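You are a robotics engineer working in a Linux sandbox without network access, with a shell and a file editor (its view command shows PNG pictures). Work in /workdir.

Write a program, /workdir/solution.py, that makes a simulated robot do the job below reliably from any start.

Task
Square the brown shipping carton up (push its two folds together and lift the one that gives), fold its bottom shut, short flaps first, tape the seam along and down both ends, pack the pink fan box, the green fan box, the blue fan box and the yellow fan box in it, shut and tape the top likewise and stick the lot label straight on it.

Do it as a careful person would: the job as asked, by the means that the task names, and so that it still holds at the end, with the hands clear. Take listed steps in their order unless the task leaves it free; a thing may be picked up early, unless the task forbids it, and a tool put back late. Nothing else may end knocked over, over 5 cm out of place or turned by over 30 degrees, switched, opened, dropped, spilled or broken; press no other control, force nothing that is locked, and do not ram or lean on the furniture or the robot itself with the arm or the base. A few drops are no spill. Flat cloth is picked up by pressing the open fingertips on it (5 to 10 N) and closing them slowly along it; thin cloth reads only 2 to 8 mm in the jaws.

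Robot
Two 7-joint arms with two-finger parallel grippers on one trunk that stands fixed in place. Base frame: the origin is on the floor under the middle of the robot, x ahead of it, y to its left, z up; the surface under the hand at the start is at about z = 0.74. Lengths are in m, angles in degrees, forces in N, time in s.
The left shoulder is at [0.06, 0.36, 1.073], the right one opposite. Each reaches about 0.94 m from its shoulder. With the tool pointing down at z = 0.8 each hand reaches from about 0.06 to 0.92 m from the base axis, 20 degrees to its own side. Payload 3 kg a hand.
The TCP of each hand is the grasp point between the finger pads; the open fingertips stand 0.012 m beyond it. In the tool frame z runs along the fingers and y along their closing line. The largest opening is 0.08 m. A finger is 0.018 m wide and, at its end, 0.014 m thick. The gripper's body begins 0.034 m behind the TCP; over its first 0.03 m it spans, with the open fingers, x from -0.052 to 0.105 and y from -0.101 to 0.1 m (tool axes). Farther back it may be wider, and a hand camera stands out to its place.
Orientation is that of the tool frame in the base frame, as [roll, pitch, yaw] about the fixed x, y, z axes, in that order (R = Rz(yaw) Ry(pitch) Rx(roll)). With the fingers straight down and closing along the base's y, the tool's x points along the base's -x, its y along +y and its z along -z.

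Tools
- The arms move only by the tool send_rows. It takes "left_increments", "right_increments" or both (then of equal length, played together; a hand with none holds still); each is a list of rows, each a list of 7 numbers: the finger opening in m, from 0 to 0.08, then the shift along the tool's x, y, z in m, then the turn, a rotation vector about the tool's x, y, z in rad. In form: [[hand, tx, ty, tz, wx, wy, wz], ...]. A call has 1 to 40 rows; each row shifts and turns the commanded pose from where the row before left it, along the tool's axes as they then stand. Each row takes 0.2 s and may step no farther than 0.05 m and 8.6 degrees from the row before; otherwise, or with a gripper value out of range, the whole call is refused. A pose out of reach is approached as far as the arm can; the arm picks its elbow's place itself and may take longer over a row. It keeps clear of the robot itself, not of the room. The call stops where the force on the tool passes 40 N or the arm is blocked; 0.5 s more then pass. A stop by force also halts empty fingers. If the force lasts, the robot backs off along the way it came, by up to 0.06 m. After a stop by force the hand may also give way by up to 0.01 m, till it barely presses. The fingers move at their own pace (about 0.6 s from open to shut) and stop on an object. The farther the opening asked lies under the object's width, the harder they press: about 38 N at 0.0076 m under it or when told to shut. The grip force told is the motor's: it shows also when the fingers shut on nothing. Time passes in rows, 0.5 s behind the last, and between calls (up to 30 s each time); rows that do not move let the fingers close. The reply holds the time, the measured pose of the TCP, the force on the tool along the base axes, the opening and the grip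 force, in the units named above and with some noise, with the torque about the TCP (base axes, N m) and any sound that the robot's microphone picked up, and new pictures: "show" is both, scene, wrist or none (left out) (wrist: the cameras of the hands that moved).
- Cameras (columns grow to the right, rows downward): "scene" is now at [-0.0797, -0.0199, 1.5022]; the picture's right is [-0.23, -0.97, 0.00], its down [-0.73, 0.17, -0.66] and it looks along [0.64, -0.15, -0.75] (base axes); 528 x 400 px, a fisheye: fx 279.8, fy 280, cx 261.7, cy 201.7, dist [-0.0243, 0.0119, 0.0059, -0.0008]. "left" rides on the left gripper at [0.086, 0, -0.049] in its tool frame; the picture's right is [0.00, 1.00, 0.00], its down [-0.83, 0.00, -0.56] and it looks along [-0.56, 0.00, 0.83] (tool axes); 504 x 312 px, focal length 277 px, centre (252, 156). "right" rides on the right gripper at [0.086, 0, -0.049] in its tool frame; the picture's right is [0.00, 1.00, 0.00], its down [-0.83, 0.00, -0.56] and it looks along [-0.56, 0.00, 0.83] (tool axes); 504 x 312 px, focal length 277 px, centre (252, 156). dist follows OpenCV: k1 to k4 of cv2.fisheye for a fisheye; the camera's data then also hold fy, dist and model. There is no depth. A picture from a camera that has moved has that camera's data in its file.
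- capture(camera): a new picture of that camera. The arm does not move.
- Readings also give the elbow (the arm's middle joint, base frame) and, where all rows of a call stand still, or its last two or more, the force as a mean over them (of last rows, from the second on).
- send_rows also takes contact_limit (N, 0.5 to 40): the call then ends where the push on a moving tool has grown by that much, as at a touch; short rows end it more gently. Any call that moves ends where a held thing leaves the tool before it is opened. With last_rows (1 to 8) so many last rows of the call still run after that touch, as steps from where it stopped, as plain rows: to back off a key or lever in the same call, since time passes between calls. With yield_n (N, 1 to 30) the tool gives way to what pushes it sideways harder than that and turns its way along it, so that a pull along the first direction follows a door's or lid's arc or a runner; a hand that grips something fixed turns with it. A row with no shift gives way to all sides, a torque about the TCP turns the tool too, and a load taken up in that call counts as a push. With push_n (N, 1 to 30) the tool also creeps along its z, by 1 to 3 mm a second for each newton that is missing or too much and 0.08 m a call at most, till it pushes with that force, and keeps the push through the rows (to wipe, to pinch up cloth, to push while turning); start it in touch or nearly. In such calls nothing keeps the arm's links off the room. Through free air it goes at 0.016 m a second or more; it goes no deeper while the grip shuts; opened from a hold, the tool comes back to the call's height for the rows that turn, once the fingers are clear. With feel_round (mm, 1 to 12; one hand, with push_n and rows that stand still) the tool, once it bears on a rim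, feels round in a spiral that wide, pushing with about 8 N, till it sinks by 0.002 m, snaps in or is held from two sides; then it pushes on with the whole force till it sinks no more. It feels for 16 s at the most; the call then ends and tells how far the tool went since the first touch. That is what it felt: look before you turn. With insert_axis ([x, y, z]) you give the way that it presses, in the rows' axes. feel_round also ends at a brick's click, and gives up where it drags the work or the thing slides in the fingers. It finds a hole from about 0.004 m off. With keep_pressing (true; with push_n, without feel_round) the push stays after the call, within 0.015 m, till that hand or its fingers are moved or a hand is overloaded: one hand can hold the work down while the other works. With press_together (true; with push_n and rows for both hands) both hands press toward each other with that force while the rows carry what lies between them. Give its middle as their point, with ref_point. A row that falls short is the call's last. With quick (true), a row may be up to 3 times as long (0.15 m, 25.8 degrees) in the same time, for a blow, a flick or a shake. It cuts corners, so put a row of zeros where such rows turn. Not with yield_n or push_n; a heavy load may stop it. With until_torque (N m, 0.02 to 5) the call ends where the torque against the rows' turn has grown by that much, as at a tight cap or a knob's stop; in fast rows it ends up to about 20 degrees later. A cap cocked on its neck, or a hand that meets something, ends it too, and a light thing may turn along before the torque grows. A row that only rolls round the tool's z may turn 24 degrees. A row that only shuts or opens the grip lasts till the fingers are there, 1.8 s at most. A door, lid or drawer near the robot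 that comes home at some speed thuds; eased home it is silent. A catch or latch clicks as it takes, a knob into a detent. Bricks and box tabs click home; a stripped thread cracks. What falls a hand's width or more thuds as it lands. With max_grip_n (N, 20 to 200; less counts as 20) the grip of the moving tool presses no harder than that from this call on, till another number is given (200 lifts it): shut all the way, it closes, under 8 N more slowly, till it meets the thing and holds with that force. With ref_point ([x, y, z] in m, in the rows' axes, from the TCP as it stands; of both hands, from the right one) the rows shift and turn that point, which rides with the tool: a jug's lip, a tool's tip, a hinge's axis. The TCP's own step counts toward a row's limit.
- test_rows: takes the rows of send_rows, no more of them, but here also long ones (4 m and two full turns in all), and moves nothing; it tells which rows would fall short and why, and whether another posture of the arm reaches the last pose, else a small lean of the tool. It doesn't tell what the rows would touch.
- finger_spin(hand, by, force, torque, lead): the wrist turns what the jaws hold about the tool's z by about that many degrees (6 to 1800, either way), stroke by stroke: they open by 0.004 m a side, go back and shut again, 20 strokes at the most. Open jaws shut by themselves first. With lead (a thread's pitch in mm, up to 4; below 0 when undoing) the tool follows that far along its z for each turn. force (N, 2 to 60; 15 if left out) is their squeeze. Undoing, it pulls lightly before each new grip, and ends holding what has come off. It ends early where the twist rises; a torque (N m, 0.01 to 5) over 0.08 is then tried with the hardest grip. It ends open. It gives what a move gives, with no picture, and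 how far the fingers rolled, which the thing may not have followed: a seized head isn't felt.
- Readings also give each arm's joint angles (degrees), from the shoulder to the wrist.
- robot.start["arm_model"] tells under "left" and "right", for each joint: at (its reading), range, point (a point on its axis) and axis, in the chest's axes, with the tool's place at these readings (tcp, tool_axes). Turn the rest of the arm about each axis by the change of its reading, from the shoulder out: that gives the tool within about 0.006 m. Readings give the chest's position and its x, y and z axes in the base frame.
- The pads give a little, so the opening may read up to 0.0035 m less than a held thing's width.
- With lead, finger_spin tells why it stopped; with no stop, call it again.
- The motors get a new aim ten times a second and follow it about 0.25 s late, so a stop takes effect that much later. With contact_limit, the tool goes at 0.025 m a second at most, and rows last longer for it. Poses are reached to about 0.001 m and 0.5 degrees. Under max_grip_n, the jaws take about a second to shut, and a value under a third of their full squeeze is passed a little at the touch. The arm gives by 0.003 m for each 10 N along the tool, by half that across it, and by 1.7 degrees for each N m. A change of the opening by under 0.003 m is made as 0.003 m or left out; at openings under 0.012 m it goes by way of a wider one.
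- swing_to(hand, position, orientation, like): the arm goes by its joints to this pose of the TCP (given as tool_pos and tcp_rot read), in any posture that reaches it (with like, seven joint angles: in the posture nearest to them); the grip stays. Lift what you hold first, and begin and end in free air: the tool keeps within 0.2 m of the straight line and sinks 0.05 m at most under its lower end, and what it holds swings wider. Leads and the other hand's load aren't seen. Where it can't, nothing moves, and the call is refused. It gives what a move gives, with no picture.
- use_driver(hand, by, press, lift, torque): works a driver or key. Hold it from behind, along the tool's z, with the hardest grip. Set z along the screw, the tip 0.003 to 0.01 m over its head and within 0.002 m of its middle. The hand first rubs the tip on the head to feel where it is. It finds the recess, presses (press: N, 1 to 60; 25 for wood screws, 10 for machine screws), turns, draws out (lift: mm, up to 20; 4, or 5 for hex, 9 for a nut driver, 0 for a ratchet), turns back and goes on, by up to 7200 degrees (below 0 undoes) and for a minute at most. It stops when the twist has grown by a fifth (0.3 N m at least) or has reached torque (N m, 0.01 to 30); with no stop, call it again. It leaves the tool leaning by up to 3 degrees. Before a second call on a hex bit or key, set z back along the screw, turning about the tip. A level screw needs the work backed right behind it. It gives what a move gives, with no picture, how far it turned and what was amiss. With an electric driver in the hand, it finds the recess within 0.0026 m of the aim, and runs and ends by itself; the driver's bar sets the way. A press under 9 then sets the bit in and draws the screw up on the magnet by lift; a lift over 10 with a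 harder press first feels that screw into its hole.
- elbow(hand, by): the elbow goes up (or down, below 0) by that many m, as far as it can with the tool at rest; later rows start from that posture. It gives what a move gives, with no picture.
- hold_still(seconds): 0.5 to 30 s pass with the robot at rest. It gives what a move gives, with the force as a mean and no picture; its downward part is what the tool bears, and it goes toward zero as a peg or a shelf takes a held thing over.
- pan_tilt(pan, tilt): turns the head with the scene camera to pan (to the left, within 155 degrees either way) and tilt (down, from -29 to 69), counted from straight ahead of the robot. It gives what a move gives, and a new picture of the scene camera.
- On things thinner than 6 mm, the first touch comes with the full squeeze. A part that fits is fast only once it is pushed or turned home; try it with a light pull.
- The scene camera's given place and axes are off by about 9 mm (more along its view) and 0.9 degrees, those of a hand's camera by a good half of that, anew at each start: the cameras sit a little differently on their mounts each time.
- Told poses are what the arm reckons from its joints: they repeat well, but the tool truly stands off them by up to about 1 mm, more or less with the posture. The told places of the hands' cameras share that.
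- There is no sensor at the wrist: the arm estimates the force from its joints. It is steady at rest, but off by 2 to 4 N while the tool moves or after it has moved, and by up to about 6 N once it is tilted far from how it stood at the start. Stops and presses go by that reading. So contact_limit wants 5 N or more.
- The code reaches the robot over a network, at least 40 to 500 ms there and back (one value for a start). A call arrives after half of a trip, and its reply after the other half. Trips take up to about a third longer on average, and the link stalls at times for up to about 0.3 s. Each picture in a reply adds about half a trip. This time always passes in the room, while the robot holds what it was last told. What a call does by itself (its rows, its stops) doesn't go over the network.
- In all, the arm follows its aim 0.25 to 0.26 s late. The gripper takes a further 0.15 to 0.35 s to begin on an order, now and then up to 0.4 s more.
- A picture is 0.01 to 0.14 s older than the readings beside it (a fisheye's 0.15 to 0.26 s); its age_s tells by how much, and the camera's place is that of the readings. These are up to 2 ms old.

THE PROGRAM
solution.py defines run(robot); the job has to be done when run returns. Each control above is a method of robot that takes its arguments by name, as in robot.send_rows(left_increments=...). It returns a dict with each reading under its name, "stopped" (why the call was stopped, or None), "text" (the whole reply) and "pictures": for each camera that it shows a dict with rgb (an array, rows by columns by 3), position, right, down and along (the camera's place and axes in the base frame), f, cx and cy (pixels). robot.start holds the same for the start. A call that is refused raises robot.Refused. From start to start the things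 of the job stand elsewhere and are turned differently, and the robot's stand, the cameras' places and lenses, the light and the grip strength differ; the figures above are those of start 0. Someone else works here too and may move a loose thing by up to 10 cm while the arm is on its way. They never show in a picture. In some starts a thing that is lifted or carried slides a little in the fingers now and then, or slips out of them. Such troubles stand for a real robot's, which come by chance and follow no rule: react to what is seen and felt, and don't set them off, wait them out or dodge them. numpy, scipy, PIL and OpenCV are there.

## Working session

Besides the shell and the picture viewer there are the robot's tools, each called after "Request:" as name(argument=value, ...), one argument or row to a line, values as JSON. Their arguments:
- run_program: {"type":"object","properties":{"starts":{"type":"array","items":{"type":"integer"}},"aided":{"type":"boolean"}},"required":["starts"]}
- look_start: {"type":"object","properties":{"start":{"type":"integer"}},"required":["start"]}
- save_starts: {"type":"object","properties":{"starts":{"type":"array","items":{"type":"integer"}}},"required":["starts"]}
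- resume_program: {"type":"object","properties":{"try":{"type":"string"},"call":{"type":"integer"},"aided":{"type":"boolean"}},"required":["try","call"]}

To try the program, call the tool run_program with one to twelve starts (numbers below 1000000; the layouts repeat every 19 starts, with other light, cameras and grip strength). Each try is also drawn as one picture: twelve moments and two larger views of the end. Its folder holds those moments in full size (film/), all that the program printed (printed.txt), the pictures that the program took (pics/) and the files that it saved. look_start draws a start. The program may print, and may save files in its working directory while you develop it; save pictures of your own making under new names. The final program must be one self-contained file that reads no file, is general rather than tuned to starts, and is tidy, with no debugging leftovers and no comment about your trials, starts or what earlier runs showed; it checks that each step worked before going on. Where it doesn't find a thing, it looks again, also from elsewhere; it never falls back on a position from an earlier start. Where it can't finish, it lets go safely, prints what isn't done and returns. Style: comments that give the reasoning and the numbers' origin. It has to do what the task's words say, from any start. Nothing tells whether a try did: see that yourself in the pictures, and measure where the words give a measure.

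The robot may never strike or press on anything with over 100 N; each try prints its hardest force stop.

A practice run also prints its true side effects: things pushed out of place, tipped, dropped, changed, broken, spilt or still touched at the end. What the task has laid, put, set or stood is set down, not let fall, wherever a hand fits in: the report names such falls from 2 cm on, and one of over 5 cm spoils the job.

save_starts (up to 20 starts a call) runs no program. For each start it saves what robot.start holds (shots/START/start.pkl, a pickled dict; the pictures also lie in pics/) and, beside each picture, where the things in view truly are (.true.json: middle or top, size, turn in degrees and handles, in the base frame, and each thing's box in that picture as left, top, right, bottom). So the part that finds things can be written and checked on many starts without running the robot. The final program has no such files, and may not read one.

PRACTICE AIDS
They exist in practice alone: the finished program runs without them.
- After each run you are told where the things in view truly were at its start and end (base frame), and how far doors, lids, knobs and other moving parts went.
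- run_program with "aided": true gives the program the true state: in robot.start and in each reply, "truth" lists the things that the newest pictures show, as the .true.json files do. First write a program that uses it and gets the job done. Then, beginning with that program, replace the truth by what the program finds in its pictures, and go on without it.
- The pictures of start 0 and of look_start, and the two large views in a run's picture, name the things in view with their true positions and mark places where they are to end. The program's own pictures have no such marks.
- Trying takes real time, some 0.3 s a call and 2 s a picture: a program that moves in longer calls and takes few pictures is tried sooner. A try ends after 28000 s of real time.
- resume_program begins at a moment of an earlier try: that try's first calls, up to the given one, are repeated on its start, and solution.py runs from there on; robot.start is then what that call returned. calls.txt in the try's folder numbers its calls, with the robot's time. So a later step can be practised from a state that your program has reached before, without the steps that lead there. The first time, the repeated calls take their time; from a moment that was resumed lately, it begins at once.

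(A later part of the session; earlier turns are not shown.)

```bash
cd /workdir && ls && wc -l src/*.py && cat src/c_rig.py
```

```text
L.py
S.py
aik.py
col.py
dbg.py
dev.py
e1.py
e10.py
e100.py
e101.py
e102.py
e103.py
e104.py
e11.py
e12.py
e13.py
e14.py
e15.py
e16.py
e17.py
e18.py
e19.py
e2.py
e20.py
e21.py
e22.py
e23.py
e24.py
e25.py
e26.py
e2_turn.py
e3.py
e4.py
e5.py
e6.py
e7.py
e8.py
e9.py
ed.py
edge.py
ex.py
gl.sh
k1.py
k10.py
k11.py
k12.py
k13.py
k14.py
k15.py
k16.py
k17.py
k18.py
k19.py
k2.py
k20.py
k21.py
k22.py
k23.py
k24.py
k25.py
k26.py
k27.py
k28.py
k29.py
k3.py
k30.py
k31.py
k32.py
k33.py
k34.py
k35.py
k36.py
k37.py
k38.py
k39.py
k4.py
k40.py
k41.py
k42.py
k43.py
k44.py
k45.py
k46.py
k47.py
k48.py
k49.py
k5.py
k50.py
k51.py
k6.py
k60.py
k61.py
k62.py
k63.py
k64.py
k65.py
k66.py
k67.py
k7.py
k70.py
k71.py
k72.py
k73.py
k74.py
k75.py
k76.py
k77.py
k78.py
k79.py
k8.py
k80.py
k81.py
k82.py
k83.py
k84.py
k85.py
k9.py
kin.py
last.sh
lay.py
lay0.pkl
lg.sh
lib0.py
lib1.py
lib2.py
lib3.py
lib4.py
lib5.py
lint.py
lq.sh
lt.sh
mk.sh
mont.py
off.py
p1.py
p2.py
p3.py
p4.py
pics
runs
shots
solution.py
src
st.sh
start0
tile.py
v
viz.py
works.pkl
works_old.pkl
x1.py
x10.py
x11.py
x12.py
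x13.py
x14.py
x2.py
x3.py
x4.py
x5.py
x6.py
x7.py
x70.py
x71.py
x72.py
x73.py
x74.py
x75.py
x76.py
x77.py
x78.py
x8.py
x9.py
   200 src/a_base.py
   222 src/b_vision.py
   170 src/c_rig.py
   251 src/d_things.py
   300 src/e_poses.py
   351 src/f_plan.py
   923 src/g_job.py
  2417 total


# ---------------------------------------------------------------- moving the robot

class Pose(NamedTuple):
    """A hand's place, orientation and opening; an opening of None stays as it is."""
    position: np.ndarray
    R: np.ndarray
    opening: float = None

    def moved(self, shift):
        return self._replace(position=self.position + shift)

    def raised(self, z):
        return self.moved(Z * (z - self.position[2]))

    def opened(self, opening):
        return self._replace(opening=opening)

    def carrying(self, points):
        """Points of the pose's own frame in the base frame."""
        return points @ self.R.T + self.position


def tip_at(point, R, opening, x=0.0, y=0.0):
    """The pose that puts a point (x, y) of the plane of the fingertips at `point`."""
    return Pose(point - R @ [x, y, 0.012], R, opening)


def increment(start, goal):
    """The row that leads from one pose to another."""
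    spin = Rotation.from_matrix(start.R.T @ goal.R).as_rotvec()
    opening = start.opening if goal.opening is None else goal.opening
    return [float(value) for value in (opening, *((goal.position - start.position) @ start.R), *spin)]


def between(start, goal, share):
    opening, *row = increment(start, goal)
    shift, spin = np.reshape(row, (2, 3)) * share
    return Pose(start.position + start.R @ shift, start.R @ cv2.Rodrigues(spin)[0], opening)


# Among the things a hand sinks by no more than this a row: with the stop's delay, a blow then stays under 85 N.
SINK = 0.011


class Touched(Trouble):
    """The arm, or a hand with a contact limit, has met something."""


class Dropped(Trouble):
    """What a hand held has left it."""


class FellShort(Trouble):
    """An arm has come to the end of its reach or of a joint."""


class Refused(Trouble):
    """The robot has not taken a call."""


class Rig:
    """The robot's calls, in terms of poses in the base frame."""

    def __init__(self, robot):
        self.robot, self.readings = robot, dict(robot.start)
        self.aim = {hand: self.pose(hand) for hand in HANDS}
        self.cameras = {name: Camera(name) for name in ("scene", *HANDS)}

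    def call(self, control, **arguments):
        try:
            reply = getattr(self.robot, control)(**arguments)
        except self.robot.Refused as refusal:
            raise Refused(f"the robot refused a call ({refusal})") from None
        self.readings.update(reply, heard=reply.get("heard") or "")
        return reply

    def pose(self, hand):
        R = Rotation.from_euler("xyz", self.readings[hand + "_tcp_rot"], degrees=True).as_matrix()
        return Pose(np.array(self.readings[hand + "_tool_pos"]), R, min(0.08, max(0.0, self.opening(hand))))

    def opening(self, hand):
        return self.readings[hand + "_opening"]

    def joints(self, hand):
        return np.array(self.readings[hand + "_joint angles"])

    def force(self, hand):
        return np.array(self.readings[hand + "_contact_force"])

    def wait(self, seconds):
        self.call("hold_still", seconds=seconds)

    def move(self, left=None, right=None, step=0.04, turn=7.5, loose=False, **options):
        """Straight moves through poses, both hands' in step, by at most `step` m and `turn` degrees a row.

        Any stop is trouble, except with `loose` that something has left the jaws.
        """
        paths = {hand: [path] if isinstance(path, Pose) else list(path)
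                 for hand, path in zip(HANDS, (left, right)) if path is not None}
        poses = {hand: [self.aim[hand]] for hand in paths}
        for i in range(max(map(len, paths.values()))):
            legs = {hand: (poses[hand][-1], path[min(i, len(path) - 1)]) for hand, path in paths.items()}
            sizes = [np.linalg.norm(np.reshape(increment(*leg)[1:], (2, 3)), axis=1) for leg in legs.values()]
            sinking = [start.position[2] - goal.position[2] for start, goal in legs.values() if goal.position[2] < 1.05]
            count = max(1, math.ceil(max(*np.max(sizes, 0) / [step, math.radians(turn)], max(sinking, default=0) / SINK) - 1e-6))
            for hand, leg in legs.items():
                poses[hand] += [between(*leg, (k + 1) / count) for k in range(count)]
        while len(poses[hand]) > 1:
            rows = {hand + "_increments": [increment(*pair) for pair in zip(way, way[1:41])] for hand, way in poses.items()}
            reply = self.call("send_rows", **rows, **options)
            stop = reply["stopped"] or next((key for key in reply if "out of reach" in key), None)
            row = re.search(r"row (\d+)", stop or "")
            poses = {hand: way[min(int(row[1]) if row else 40, len(way) - 1):] for hand, way in poses.items()}
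            for hand, way in poses.items():
                self.aim[hand] = self.pose(hand).opened(way[0].opening) if stop else way[0]
            if stop and loose and "left the tool" in stop:
                return self.move(**poses, step=step, turn=turn, loose=loose, **options)
            if stop:
                kinds = {"as much as was asked": Touched, "blocked": Touched, "left the tool": Dropped, "out of reach": FellShort}
                raise next((kinds[words] for words in kinds if words in stop), Trouble)(f"a move ended early ({stop})")

    def grip(self, hand, opening, force=200):
        """Opens or shuts the fingers, with at most this force, and gives the opening they come to."""
        self.move(**{hand: [self.aim[hand].opened(opening)] * 6}, max_grip_n=force, loose=True)
        return self.opening(hand)

    def swing(self, hand, pose, like):
        """Goes through free air to a pose, in the posture most like some joint angles, and tells if it got there.

        Where the way to that posture is barred the robot takes any other one, so the elbow's place is checked.
        """
        def go(position, R, joints):
            angles = Rotation.from_matrix(R).as_euler("xyz", degrees=True)
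            try:
                reply = self.call("swing_to", hand=hand, position=position.tolist(), orientation=angles.tolist(), like=joints.tolist())
            except Refused:
                return False
            self.aim[hand] = self.pose(hand).opened(self.aim[hand].opening)
            if reply["stopped"]:
                raise Trouble(f"the {hand} arm was stopped: {reply['stopped']}")
            return np.linalg.norm(reply[hand + "_elbow"] - arm_points(hand, joints)[0]) < 0.12

        like = min((joints for joints, _ in postures(hand, pose.position, pose.R)), key=partial(unlike, like), default=like)
        if go(pose.position, pose.R, like):
            return True
        # A wide change of the wrist strays too far from the straight line, so it is made in stages: with a stop half way,
        # fingers down, or with the sixth joint at 23 degrees, where the TCP lies on the axis that the wrist then turns about.
        ends, half_way = np.array([self.pose(hand).position, pose.position]), (like + self.joints(hand)) / 2
        middle = np.append(ends.mean(0)[:2], ends[:, 2].max() + 0.03)
        stops = [(middle, down(yaw), joints) for yaw in range(0, 360, 15) for joints, _ in postures(hand, middle, down(yaw))[:1]]
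        if any(go(*stop) and go(pose.position, pose.R, like) for stop in sorted(stops, key=lambda stop: unlike(stop[2], half_way))[:3]):
            return True
        for wrist in (self.joints(hand), (like + self.joints(hand)) / 2, like):
            joints = np.append(self.joints(hand)[:4], (wrist[4], 23, wrist[6]))
            *_, tcp, frames = arm_points(hand, joints)
            if tcp[2] > max(ends[:, 2].min() - 0.03, 1.06):
                go(tcp, frames[6], joints)
        return go(pose.position, pose.R, like)

    def lift_elbow(self, hand):
        """Rows let the elbow drift sideways, where the other arm needs the room; this sets it upright again."""
        with contextlib.suppress(Refused):
            self.call("elbow", hand=hand, by=0.3)

    def picture(self, name):
        data = self.call("capture", camera=name)["pictures"][name]
        robot = [arm_spheres(hand, self.joints(hand)) for hand in HANDS] + [hand_spheres(*self.pose(hand)) for hand in HANDS]
        return Picture(self.cameras[name], data, np.concatenate(robot))
```

```bash
cd /workdir && sed -n 1,470p src/g_job.py
```

```text
# ---------------------------------------------------------------- the job

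OPEN, FOLDED, SHUT = (0, 0, 0, 0), (88, 50, 88, 50), (90, 90, 90, 90)
# For each box in turn: the end it goes to, where it is set down, and where its inner side is then pushed to.
PLACES = ((-1, 0.027, 0.07), (1, 0.027, 0.07), (-1, 0.027, 0.024), (1, 0.022, None))
# Each hand sees its half of the table from three sides: the point looked at, and the headings.
VIEWS = {"left": ((0.54, 0.08, TABLE), (-170, -80, 30)), "right": ((0.54, -0.35, TABLE), (170, 80, -30))}


def apart(spot, other):
    """How far two spots differ; a turn counts as the way of a point 0.1 out."""
    return np.linalg.norm((spot - other)[:2]) + 0.1 * abs(math.radians(wrap(spot[2] - other[2])))


def aligned(spot, like):
    """The spot of a thing that looks the same from both ends, with the heading nearer to that of another."""
    return np.append(spot[:2], like[2] + wrap(spot[2] - like[2], 180))


def within_reach(hand, pose):
    """A pose in free air, moved towards the shoulder or away from it till the arm reaches it at ease."""
    inward = heading(bearing(SHOULDER[hand] - pose.position)) * np.sign(math.dist(SHOULDER[hand][:2], pose.position[:2]) - 0.38)
    poses = [pose.moved(inward * distance) for distance in np.arange(0, 0.25, 0.02)]
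    return next((near for near in poses if posture(hand, near.position, near.R)[1] >= MARGIN), pose)


def joints_for(hand, pose, wrist=None):
    """The best posture for a pose, or the one whose last joint is nearest to an angle."""
    options = [joints for joints, _ in postures(hand, *pose[:2]) or postures(hand, *within_reach(hand, pose)[:2])]
    if not options:
        raise Trouble(f"the {hand} arm cannot reach {pose.position.round(2)}")
    return options[0] if wrist is None else min(options, key=lambda joints: abs(joints[6] - wrist))


def both(make, *keys):
    """The two hands' paths through the poses `make(side, *key)`."""
    return {hand: [make(side, *key) for key in keys] for hand, side in SIDE.items()}


def found(thing, share=0.5):
    """A rightly placed shape finds edges under 0.7 to 1 of its outline, a wrong one under far less."""
    return thing.match > share and thing.evidence >= 12


class Job:
    def __init__(self, robot):
        self.rig = Rig(robot)
        self.table = self.carton = self.gun = self.label = self.leaflet = self.work = None  # spots
        self.boxes, self.offered = {}, None  # the spots of the fan boxes on the table, and the last one taken to the carton
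        self.stance, self.skew, self.flaps = None, 0, OPEN  # the flat carton has no stance
        self.pictures = []  # those of the latest look
        self.gun_home, self.gun_out, self.hold = None, False, NOMINAL_HOLD  # it is out from being lifted till it is back home
        self.label_on = "feeder"  # then "hand", then "carton"
        self.put_back = None  # how to get rid of what a hand holds, should trouble come

    # ------------------------------------------------------------ getting about

    def swing(self, **goals):
        """Swings each hand to its (pose, posture). One that finds no way tries again when the other has moved or parked."""
        rig = self.rig
        for hand in [hand for hand, goal in goals.items() if not rig.swing(hand, *goal)]:
            for idle in set(HANDS) - set(goals):
                if rig.aim[idle].position[2] > CLEAR_Z - 0.01 and rig.opening(idle) > 0.07:
                    rig.swing(idle, PARK[idle], joints_for(idle, PARK[idle]))
            if not rig.swing(hand, *goals[hand]):
                raise Trouble(f"the {hand} arm finds no way to {goals[hand][0].position.round(2)}")

    def glide(self, step=0.04, **poses):
        """Straight through free air; an arm that winds itself up to a joint's end on the way swings the rest."""
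        try:
            self.rig.move(**poses, step=step)
        except FellShort:
            self.swing(**{hand: (pose, joints_for(hand, pose)) for hand, pose in poses.items()})

    def rise(self, *hands, to=CLEAR_Z):
        low = {hand: within_reach(hand, self.rig.aim[hand].raised(to)) for hand in hands if self.rig.aim[hand].position[2] < to - 0.005}
        if low:
            self.glide(**low)

    def fly(self, over=CLEAR_Z, wrist=None, **paths):
        """Up to a height, through free air and down to the start of each hand's path, and along it."""
        self.rise(*paths, to=over)
        starts = {hand: path if isinstance(path, Pose) else path[0] for hand, path in paths.items()}
        self.swing(**{hand: (within_reach(hand, pose.raised(max(over, pose.position[2]))), joints_for(hand, pose, wrist))
                      for hand, pose in starts.items()})
        self.rig.move(**paths)

    def carry(self, hand, pose, over=CLEAR_Z):
        """Takes what a hand holds to a pose, level with it or higher, and turning the way that the wrist's last joint allows."""
        rig = self.rig
        height = max(pose.position[2], rig.aim[hand].position[2])
        start, above = (within_reach(hand, end.raised(height)).opened(0) for end in (rig.aim[hand], pose))
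        rig.move(**{hand: start}, step=0.02)
        change = joints_for(hand, pose) - rig.joints(hand)
        middle = between(start, above, 0.5)._replace(R=rot(Z, SIDE[hand] * (change[6] - change[0] - change[2]) / 2) @ start.R)
        try:
            rig.move(**{hand: [middle, above, pose.opened(0)]}, step=0.03)
        except FellShort:
            self.fly(**{hand: pose.opened(0)}, over=over)

    def park(self, *hands):
        away = {hand: PARK[hand] for hand in hands if np.linalg.norm(self.rig.aim[hand].position - PARK[hand].position) > 0.005}
        if away:
            self.fly(**away)

    def let_go(self):
        """After trouble the hands draw back along their fingers, put back what they hold and go to their parking places."""
        rig = self.rig
        for hand in HANDS:
            with contextlib.suppress(Trouble):
                pose = rig.aim[hand] = rig.pose(hand).opened(rig.aim[hand].opening)
                if pose.position[2] < CLEAR_Z - 0.005:
                    rig.move(**{hand: pose.moved(Z * 0.01 - pose.R[:, 2] * 0.03)}, step=0.01, loose=True)
        if self.put_back:
            with contextlib.suppress(Dropped):
                self.put_back()
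            self.put_back = None
        for hand in HANDS:
            with contextlib.suppress(Trouble):
                self.park(hand)

    # ------------------------------------------------------------ looking

    def outlooks(self, views=VIEWS):
        """Pictures of the table from one place after another, for as long as they are asked for."""
        self.park(*HANDS)
        yield self.rig.picture("scene")
        for hand, (target, yaws) in views.items():
            for yaw in yaws:
                self.fly(**{hand: within_reach(hand, gaze(np.array(target), yaw, 0.48))})
                yield self.rig.picture(hand)
            self.park(hand)

    def locate(self, what, finder, pictures=()):
        """Searches the whole table for a thing, in the given pictures and then in new ones."""
        for picture in itertools.chain(pictures, self.outlooks()):
            with contextlib.suppress(Trouble):
                thing = finder(picture, self.table)
                fit([thing], [picture])
                if found(thing):
                    self.park(*HANDS)
                    return thing
        raise Trouble(f"{what} was not found")

    def locate_box(self, colour, pictures=()):
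        """Of a box's two headings, the one nearer to ahead suits the wrist's last joint."""
        box = self.locate(f"the {colour} fan box", partial(find_box, colour), pictures)
        box.values[2] = wrap(box.values[2] + 10, 180) - 10
        return box

    def refit(self, thing, *cameras, steps=(0.02, 0.02, 10), variants=((),)):
        """Fits a thing to new pictures. Someone may have moved it by 0.1 m, so the search starts all round."""
        self.pictures = [self.rig.picture(name) for name in cameras]
        shifts = (0, -0.04, 0.04, -0.08, 0.08)
        guesses = [(*shifted(thing.spot, along, left), *more) for along in shifts for left in shifts for more in variants]
        search(thing, self.pictures, guesses, steps)
        fit([thing], self.pictures)
        return found(thing)

    def still_there(self, thing, *cameras):
        """From close up a camera sees so little of a thing that a search would slide along it, so it is only fitted."""
        fit([thing], [self.rig.picture(name) for name in cameras], (0.01, 0.005, 0.003))
        return found(thing)

    def survey(self):
        """Finds everything, and learns how the cameras sit on their mounts from seeing it all from many sides."""
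        self.rig.call("pan_tilt", pan=-12, tilt=48)
        pictures = list(self.outlooks())
        self.table = find_table(pictures[0])
        carton = self.locate("the flat carton", find_flat_carton, pictures)
        gun, label = self.locate("the tape gun", find_gun, pictures), self.locate("the label", find_label, pictures)
        boxes = [self.locate_box(colour, pictures) for colour in BOX_COLOURS]
        if crease_side(carton.spot, pictures[:1]) < 0:
            carton.values[2] += 180
        fit([carton, gun, label, *boxes], pictures, (0.03, 0.02, 0.008, 0.004), list(self.rig.cameras.values()))
        self.table = find_table(pictures[0])
        leaflet = find_leaflet(pictures[0], self.table)
        fit([leaflet], pictures[:1])
        self.carton, self.gun, self.label, self.leaflet = carton.spot, gun.spot, label.spot, leaflet.spot
        self.carton[2] = 85 + wrap(self.carton[2] - 85)
        self.boxes, self.gun_home = {box.colour: box.spot for box in boxes}, self.gun

    def carton_shape(self):
        if self.stance is None:
            return lying("card", FLAT_CARTON, self.carton)
        return made_up(self.stance, self.carton, self.flaps, self.skew)

    def measure(self):
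        """Looks at the carton with the head and from beyond both ends, and takes its spot, skew and flaps from that."""
        flat = self.stance is None
        for turn in (0, -30, 30):
            carton = self.carton_shape()
            seen_as = (*self.carton[:2], (85 if flat else self.carton[2]) + turn)
            views = {hand: within_reach(hand, watching(side, seen_as, 0.8 if flat else 0.87)) for hand, side in SIDE.items()}
            self.fly(left=views["left"].opened(0 if self.label_on == "hand" else 0.08), right=views["right"])
            steps = (0.02, 0.02, 10) if flat else (0.02, 0.02, 10, 0 if self.stance.shut else 8, 20, 20, 20, 20)
            skews = [(skew,) for skew in (0, 25, 50, 70, 85)] if self.stance == TUBE else [()]  # it may have sunk back
            if self.refit(carton, "scene", *HANDS, steps=steps, variants=skews):
                break
        else:
            if not flat:
                raise Trouble("the carton does not stand as it should")
            carton = self.locate("the flat carton", find_flat_carton)
        self.carton = aligned(carton.spot, self.carton)
        if not flat:
            self.skew, self.flaps = carton.values[3], np.minimum(carton.values[4:], 90)

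    def confirm(self):
        """A last look before the hands touch the carton."""
        carton = self.carton_shape()
        carton.spread[3:] = 1
        if not (self.refit(carton, "scene") or self.refit(carton, "scene", *HANDS)) or apart(carton.spot, self.carton) > 0.02:
            raise Trouble("the carton is not where it was")

    # ------------------------------------------------------------ making room

    def fixed_blocks(self):
        """What has to stay where it is."""
        return feeder_blocks(self.label) + leaflet_blocks(self.leaflet) + ([] if self.gun_out else gun_blocks(self.gun))

    def blocks_around(self, colour=None):
        """All that lies on the table but one box."""
        others = [box_block(spot) for other, spot in self.boxes.items() if other != colour]
        return self.fixed_blocks() + others + [carton_block(self.carton, self.stance)]

    def pick_box(self, colour, choose):
        """Grips a fan box as `choose(spot)` says, looking at it from above and again just before the fingers go round it."""
        rig = self.rig
        for _ in range(6):
            grip = choose(self.boxes[colour])
            self.fly(left=on_box(self.boxes[colour], grip).raised(0.9))
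            for z, look in ((0.9, self.refit), (0.815, self.still_there)):
                spot = self.boxes[colour]
                rig.move(left=[on_box(spot, grip).raised(rig.aim["left"].position[2]), on_box(spot, grip).raised(z)])
                box = lying(colour, FAN_BOX, spot)
                seen = look(box, "left", "scene")
                self.boxes[colour] = aligned((box if seen else self.locate_box(colour)).spot, spot)
                if not seen or apart(self.boxes[colour], spot) > 0.012:
                    break
            else:
                pose = on_box(self.boxes[colour], grip)
                with contextlib.suppress(Touched):
                    rig.move(left=[pose.raised(0.81), pose], step=0.005, contact_limit=10)
                    if 0.033 < rig.grip("left", 0, 20) < 0.049:  # the box is 0.045 wide, or 0.038 on its side
                        self.put_back = partial(self.return_box, self.boxes[colour], grip)
                        return grip
                    rig.grip("left", pose.opening)
        raise Trouble(f"the {colour} fan box could not be picked up")

    def carry_box(self, pose):
        rig = self.rig
        if rig.aim["left"].position[2] < 0.87:
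            rig.move(left=rig.aim["left"].raised(0.87), step=0.02)
        self.carry("left", pose)
        if rig.opening("left") < 0.03:
            raise Dropped("the box has slipped out")

    def set_box_down(self, spot, grip):
        pose = on_box(spot, grip)
        self.carry_box(pose.raised(0.87))
        self.rig.move(left=pose.opened(0).raised(0.83))
        with contextlib.suppress(Touched):  # a box that has slid in the fingers meets the table sooner
            self.rig.move(left=pose.opened(0), step=0.005, contact_limit=8)
        self.rig.grip("left", pose.opening)
        self.put_back = None
        self.rise("left")

    def return_box(self, spot, grip):
        """From anywhere, the carton included."""
        if self.rig.opening("left") > 0.03:
            self.rise("left", to=1.0)
            self.set_box_down(spot, grip)

    def slide_box(self, colour):
        """Draws a box out of a tight place with a fingertip on its top."""
        pose, shift = plan_slide(self.boxes[colour], self.table, self.blocks_around(colour))
        self.fly(left=[pose.raised(0.9), pose.moved(Z * 0.02)])
        self.rig.move(left=[pose, pose.moved(shift), pose.moved(shift + Z * 0.02)], step=0.005)

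    def move_box(self, colour, taken):
        """Works towards a box lying clear of the spheres `taken`, where it is easy to pick up for packing."""
        blocks, goals = self.blocks_around(colour), []

        def choose(spot):
            grip = plan_grip(spot, OTHER_GRIPS, blocks)
            goals.append(plan_box_place(spot, grip, taken, self.table, blocks))
            return grip

        try:
            grip = self.pick_box(colour, choose)
            self.set_box_down(goals[-1], grip)
        except NoRoom:
            self.slide_box(colour)
        except Dropped:  # it is then looked for with the others
            self.put_back = None

    def locate_boxes(self):
        self.park(*HANDS)
        scene = self.rig.picture("scene")
        self.boxes = {colour: self.locate_box(colour, [scene]).spot for colour in self.boxes}

    def clear_away(self, *uses):
        """Moves the boxes that are in the way of some uses of space, beginning with the outermost."""
        taken = np.concatenate([filled(use)[0] for use in uses])
        for _ in range(9):
            self.locate_boxes()
            in_the_way = [colour for colour, spot in self.boxes.items() if gap(taken, [box_block(spot)]) < ROOM]
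            if not in_the_way:
                return
            self.move_box(max(in_the_way, key=lambda colour: self.boxes[colour][1]), taken)
        raise Trouble("the fan boxes could not be cleared away")

    def drag(self, goal, top, offset=(0, 0)):
        """Slides the carton to a spot, with both hands pressing on it down to a height."""
        def hands(*shares, z=top):
            return {hand: [dragging(self.carton, goal, share, z, offset)[hand] for share in shares] for hand in HANDS}

        self.fly(**hands(0, z=top + 0.025))
        self.confirm()
        self.rig.move(**hands(0, z=top + 0.01), step=0.005)
        self.rig.move(**hands(0), step=0.002)
        self.rig.move(**hands(*np.linspace(0, 1, 2 + int(abs(goal[2] - self.carton[2]) / 5))[1:]), step=0.008)
        self.rig.move(**hands(1, z=top + 0.025), step=0.01)
        self.carton = goal
        self.measure()

    def make_room(self):
        """Chooses where to work, clears that of boxes and brings the flat carton to where it can be squared up."""
        blocks = self.fixed_blocks()
        self.work = plan_work(self.table, self.label, blocks)
        for _ in range(12):  # the fingers slip on the card, so a drag may go only half of its way
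            goal = plan_squaring(self.carton, self.work, self.table, blocks)
            uses = [*squaring_uses(goal, self.work), *work_uses(self.work)]
            if apart(goal, self.carton) < 0.008:
                return self.clear_away(*uses)
            way = plan_drag(self.carton, goal, self.table, blocks)
            # In a turn of more than 30 degrees the arms would meet, so the hands then take a new hold.
            goal = way[0] + (way[1] - way[0]) * 30 / max(30, abs(way[1][2] - way[0][2]))
            offset = plan_press(self.carton, goal, self.table, blocks)
            swept = [flat_rims(a + (b - a) * share) for a, b in zip(way, way[1:]) for share in np.linspace(0.2, 1, 5)]
            self.clear_away(*swept, *drag_uses(self.carton, goal, TABLE, offset), *uses)
            # The fingers are sent 0.003 to 0.007 into the card, which the arms' give makes 9 to 19 N.
            self.drag(goal, 0.7455, offset)
        raise Trouble("the flat carton could not be brought to a free place")

    # ------------------------------------------------------------ squaring and turning

    def square_up(self):
        """The creases spring back by some 45 degrees, so the walls are bent to 135, or farther if that was too little."""
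        if self.stance is None:
            self.make_room()
        bend = 135
        for _ in range(4):
            if self.stance and self.skew < 5:
                return
            self.raise_fold(bend)
            if self.skew < 20:
                bend = min(155, bend + self.skew)
        raise Trouble("the carton does not stay square")

    def raise_fold(self, bend):
        """Pushes the two folds together and lifts the right one, which gives; a leaning tube is taken up where it stands."""
        rig, start, flat = self.rig, 0, self.carton
        if self.stance:
            start = 90 - self.skew
            flat = shifted(self.carton, END_WALL / 2 * cosd(start) - lower_wall(RAISED))

        def folds(*keys):
            if not start:
                return both(raising, *[(flat, *key) for key in keys])
            # The left hand could not reach much farther, so now the lower wall stays put and the right fold swings round it.
            return {"left": [raising(1, flat, max(angle, RAISED), *rest) for angle, *rest in keys],
                    "right": [raising(-1, shifted(flat, lower_wall(RAISED) - lower_wall(angle)), angle, *rest) for angle, *rest in keys]}

        self.fly(**folds((start, -0.014, 0.1), (start, -0.012, 0.025)))
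        self.confirm()
        rig.move(**folds((start, -0.008)), step=0.005)
        self.carton, self.stance, self.skew = shifted(flat, lower_wall(RAISED)), TUBE, 0
        # 0.009 of squeeze from each side is about 23 N, enough to start the buckling; less holds the fold later.
        rig.move(**folds((start, np.interp(start, (10, 25, 76), (0.009, 0.004, 0)))), step=0.002)
        way = ((4, 0.009), (10, 0.009), (15, 0.006), (25, 0.004), (40, 0.003), (50, 0.002), (60, 0.002), (RAISED, 0.002),
               (76, 0), (82, 0), (90, 0), (102, 0))
        rig.move(**folds(*[key for key in way if key[0] > start]), step=0.004)
        rig.move(left=[raising(1, flat, 102, -out, up) for out, up in ((0.02, 0.01), (0.05, 0.1), (0.13, 0.25))], step=0.02)
        rig.move(right=[leaning_over(flat, a) for a in np.linspace(102, bend, 6)], step=0.005)
        rig.wait(6)
        rig.move(right=[leaning_over(flat, a, 0.1775) for a in np.linspace(bend, 90, 6)] + [leaning_over(flat, 80, 0.2145)], step=0.006)
        self.measure()

    def at_ends(self, point, roll, tilt, *keys):
        """Both hands' paths at the carton's end walls, through pairs of a height and a distance from the middle."""
        return both(at_end, *[(np.append(point[:2], z), self.carton[2], roll, half, tilt) for z, half in keys])

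    def clasp(self, point, roll, tilt):
        """Takes the carton between the hands. Each is sent 0.006 into its end wall, which the arms' give makes about 13 N."""
        rig, hands = self.rig, partial(self.at_ends, point, roll, tilt)
        self.fly(**hands((CLEAR_Z, 0.19), (TURN_Z, 0.15), (point[2], 0.14)))
        self.confirm()
        rig.move(**hands((point[2], 0.131)), step=0.005)
        free = rig.force("left") - rig.force("right")
        rig.move(**hands((point[2], CLASPED)), step=0.003)
        if (rig.force("left") - rig.force("right") - free) @ heading(self.carton[2]) / 2 < 6:
            raise Trouble("the hands did not feel the carton between them")

    def unclasp(self, point, tilt):
        self.rig.move(**self.at_ends(point, 0, tilt, (point[2], 0.13)), step=0.004)
        self.rig.move(**self.at_ends(point, 0, tilt, (point[2], 0.145), (1.0, 0.16)))
        self.rig.move(**self.at_ends(point, 0, 30, (CLEAR_Z, 0.2)))
        self.measure()

    def turn(self, turn):
        """Turns the carton's near side up, and sets it down at the work spot."""
        if self.stance == turn.after:
            return
        rig, start, goal = self.rig, self.carton, landing(turn, self.work)
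        self.clear_away(*turn_uses(turn, start, goal, turn.tilt), *work_uses(self.work))
        first, last = turn_grips(turn, start, goal)
        self.clasp(first, -90, 6)
        rig.move(**both(at_end, (first + Z * 0.02, start[2], -90, CLASPED)), step=0.01)
        turning = [(np.append((first + (last - first) * share)[:2], TURN_Z), start[2] + (goal[2] - start[2]) * share,
                    90 * share - 90, CLASPED) for share in np.linspace(0, 1, 19)]
        try:
            rig.move(**both(at_end, *turning, (last + Z * 0.035, goal[2], 0, CLASPED)), step=0.02)
        except Trouble:  # it is set down as it stood before the hands let go
            rig.move(**both(at_end, turning[0], (first, start[2], -90, CLASPED)), step=0.01)
            raise
        rig.move(**both(at_end, *[(last + Z * 0.035 * (1 - share), goal[2], 0, CLASPED, 6 + (turn.tilt - 6) * min(1, share * 1.15))
                                  for share in np.linspace(0, 1, 13)[1:]]), step=0.003)
        self.carton, self.stance, self.flaps = goal, turn.after, OPEN
        self.unclasp(last, turn.tilt)

    def carry_carton(self, goal, tilt=25):
        start, height = self.carton, self.stance.height + CARRY_UP
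        self.clasp(axes(start, height)[0], 0, tilt)
        for spot, lift, step in ((start, 0.03, 0.008), (goal, 0.03, 0.008), (goal, 0, 0.003)):  # it sags by half of the lift
            self.rig.move(**both(at_end, (axes(spot, height + lift)[0], spot[2], 0, CLASPED, tilt)), step=step, turn=2)
        self.carton = goal
        self.unclasp(axes(goal, height)[0], tilt)

    def fetch(self):
        """The arms have room to work on the carton only near the work spot, so one that has strayed is carried back."""
        if apart(self.carton, self.work) > 0.025:
            self.carry_carton(self.work)

    # ------------------------------------------------------------ flaps

    def fold_short_flaps(self):
        """A flap springs back by about 49 degrees, so each is held at 136, deep in the empty carton."""
        def keys(*pairs):
            return both(on_short_flap, *[(self.carton, *pair) for pair in pairs])

        self.fetch()
        self.fly(**keys((-0.02, 0.17), (-0.015, 0.1)))
        self.confirm()
        self.rig.move(**keys((-0.015, 0.07), (0, 0.07), (0.025, 0.063), (0.045, 0.048), (0.057, 0.025), (0.06, 0.002)), step=0.008)
        deep = (0.06, -0.03), (0.05, -0.033), (0.042, -0.036), (0.036, -0.038)
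        self.rig.move(**keys(*deep), step=0.004)
        self.rig.wait(12)
        self.rig.move(**keys(*deep[-2::-1], (0.06, 0.01)), step=0.006)
        self.rig.move(**keys((0.06, 0.06), (0.03, 0.15)))
        self.flaps = (85, 0, 85, 0)
        self.measure()
        if min(self.flaps[::2]) < 40:  # between the upright long flaps a lying one shows little of its angle
            raise Trouble("a short flap has not stayed down")

    def long_flap_path(self, side, *keys):
        return [on_long_flap(side, self.carton, self.stance, *key) for key in keys]
```

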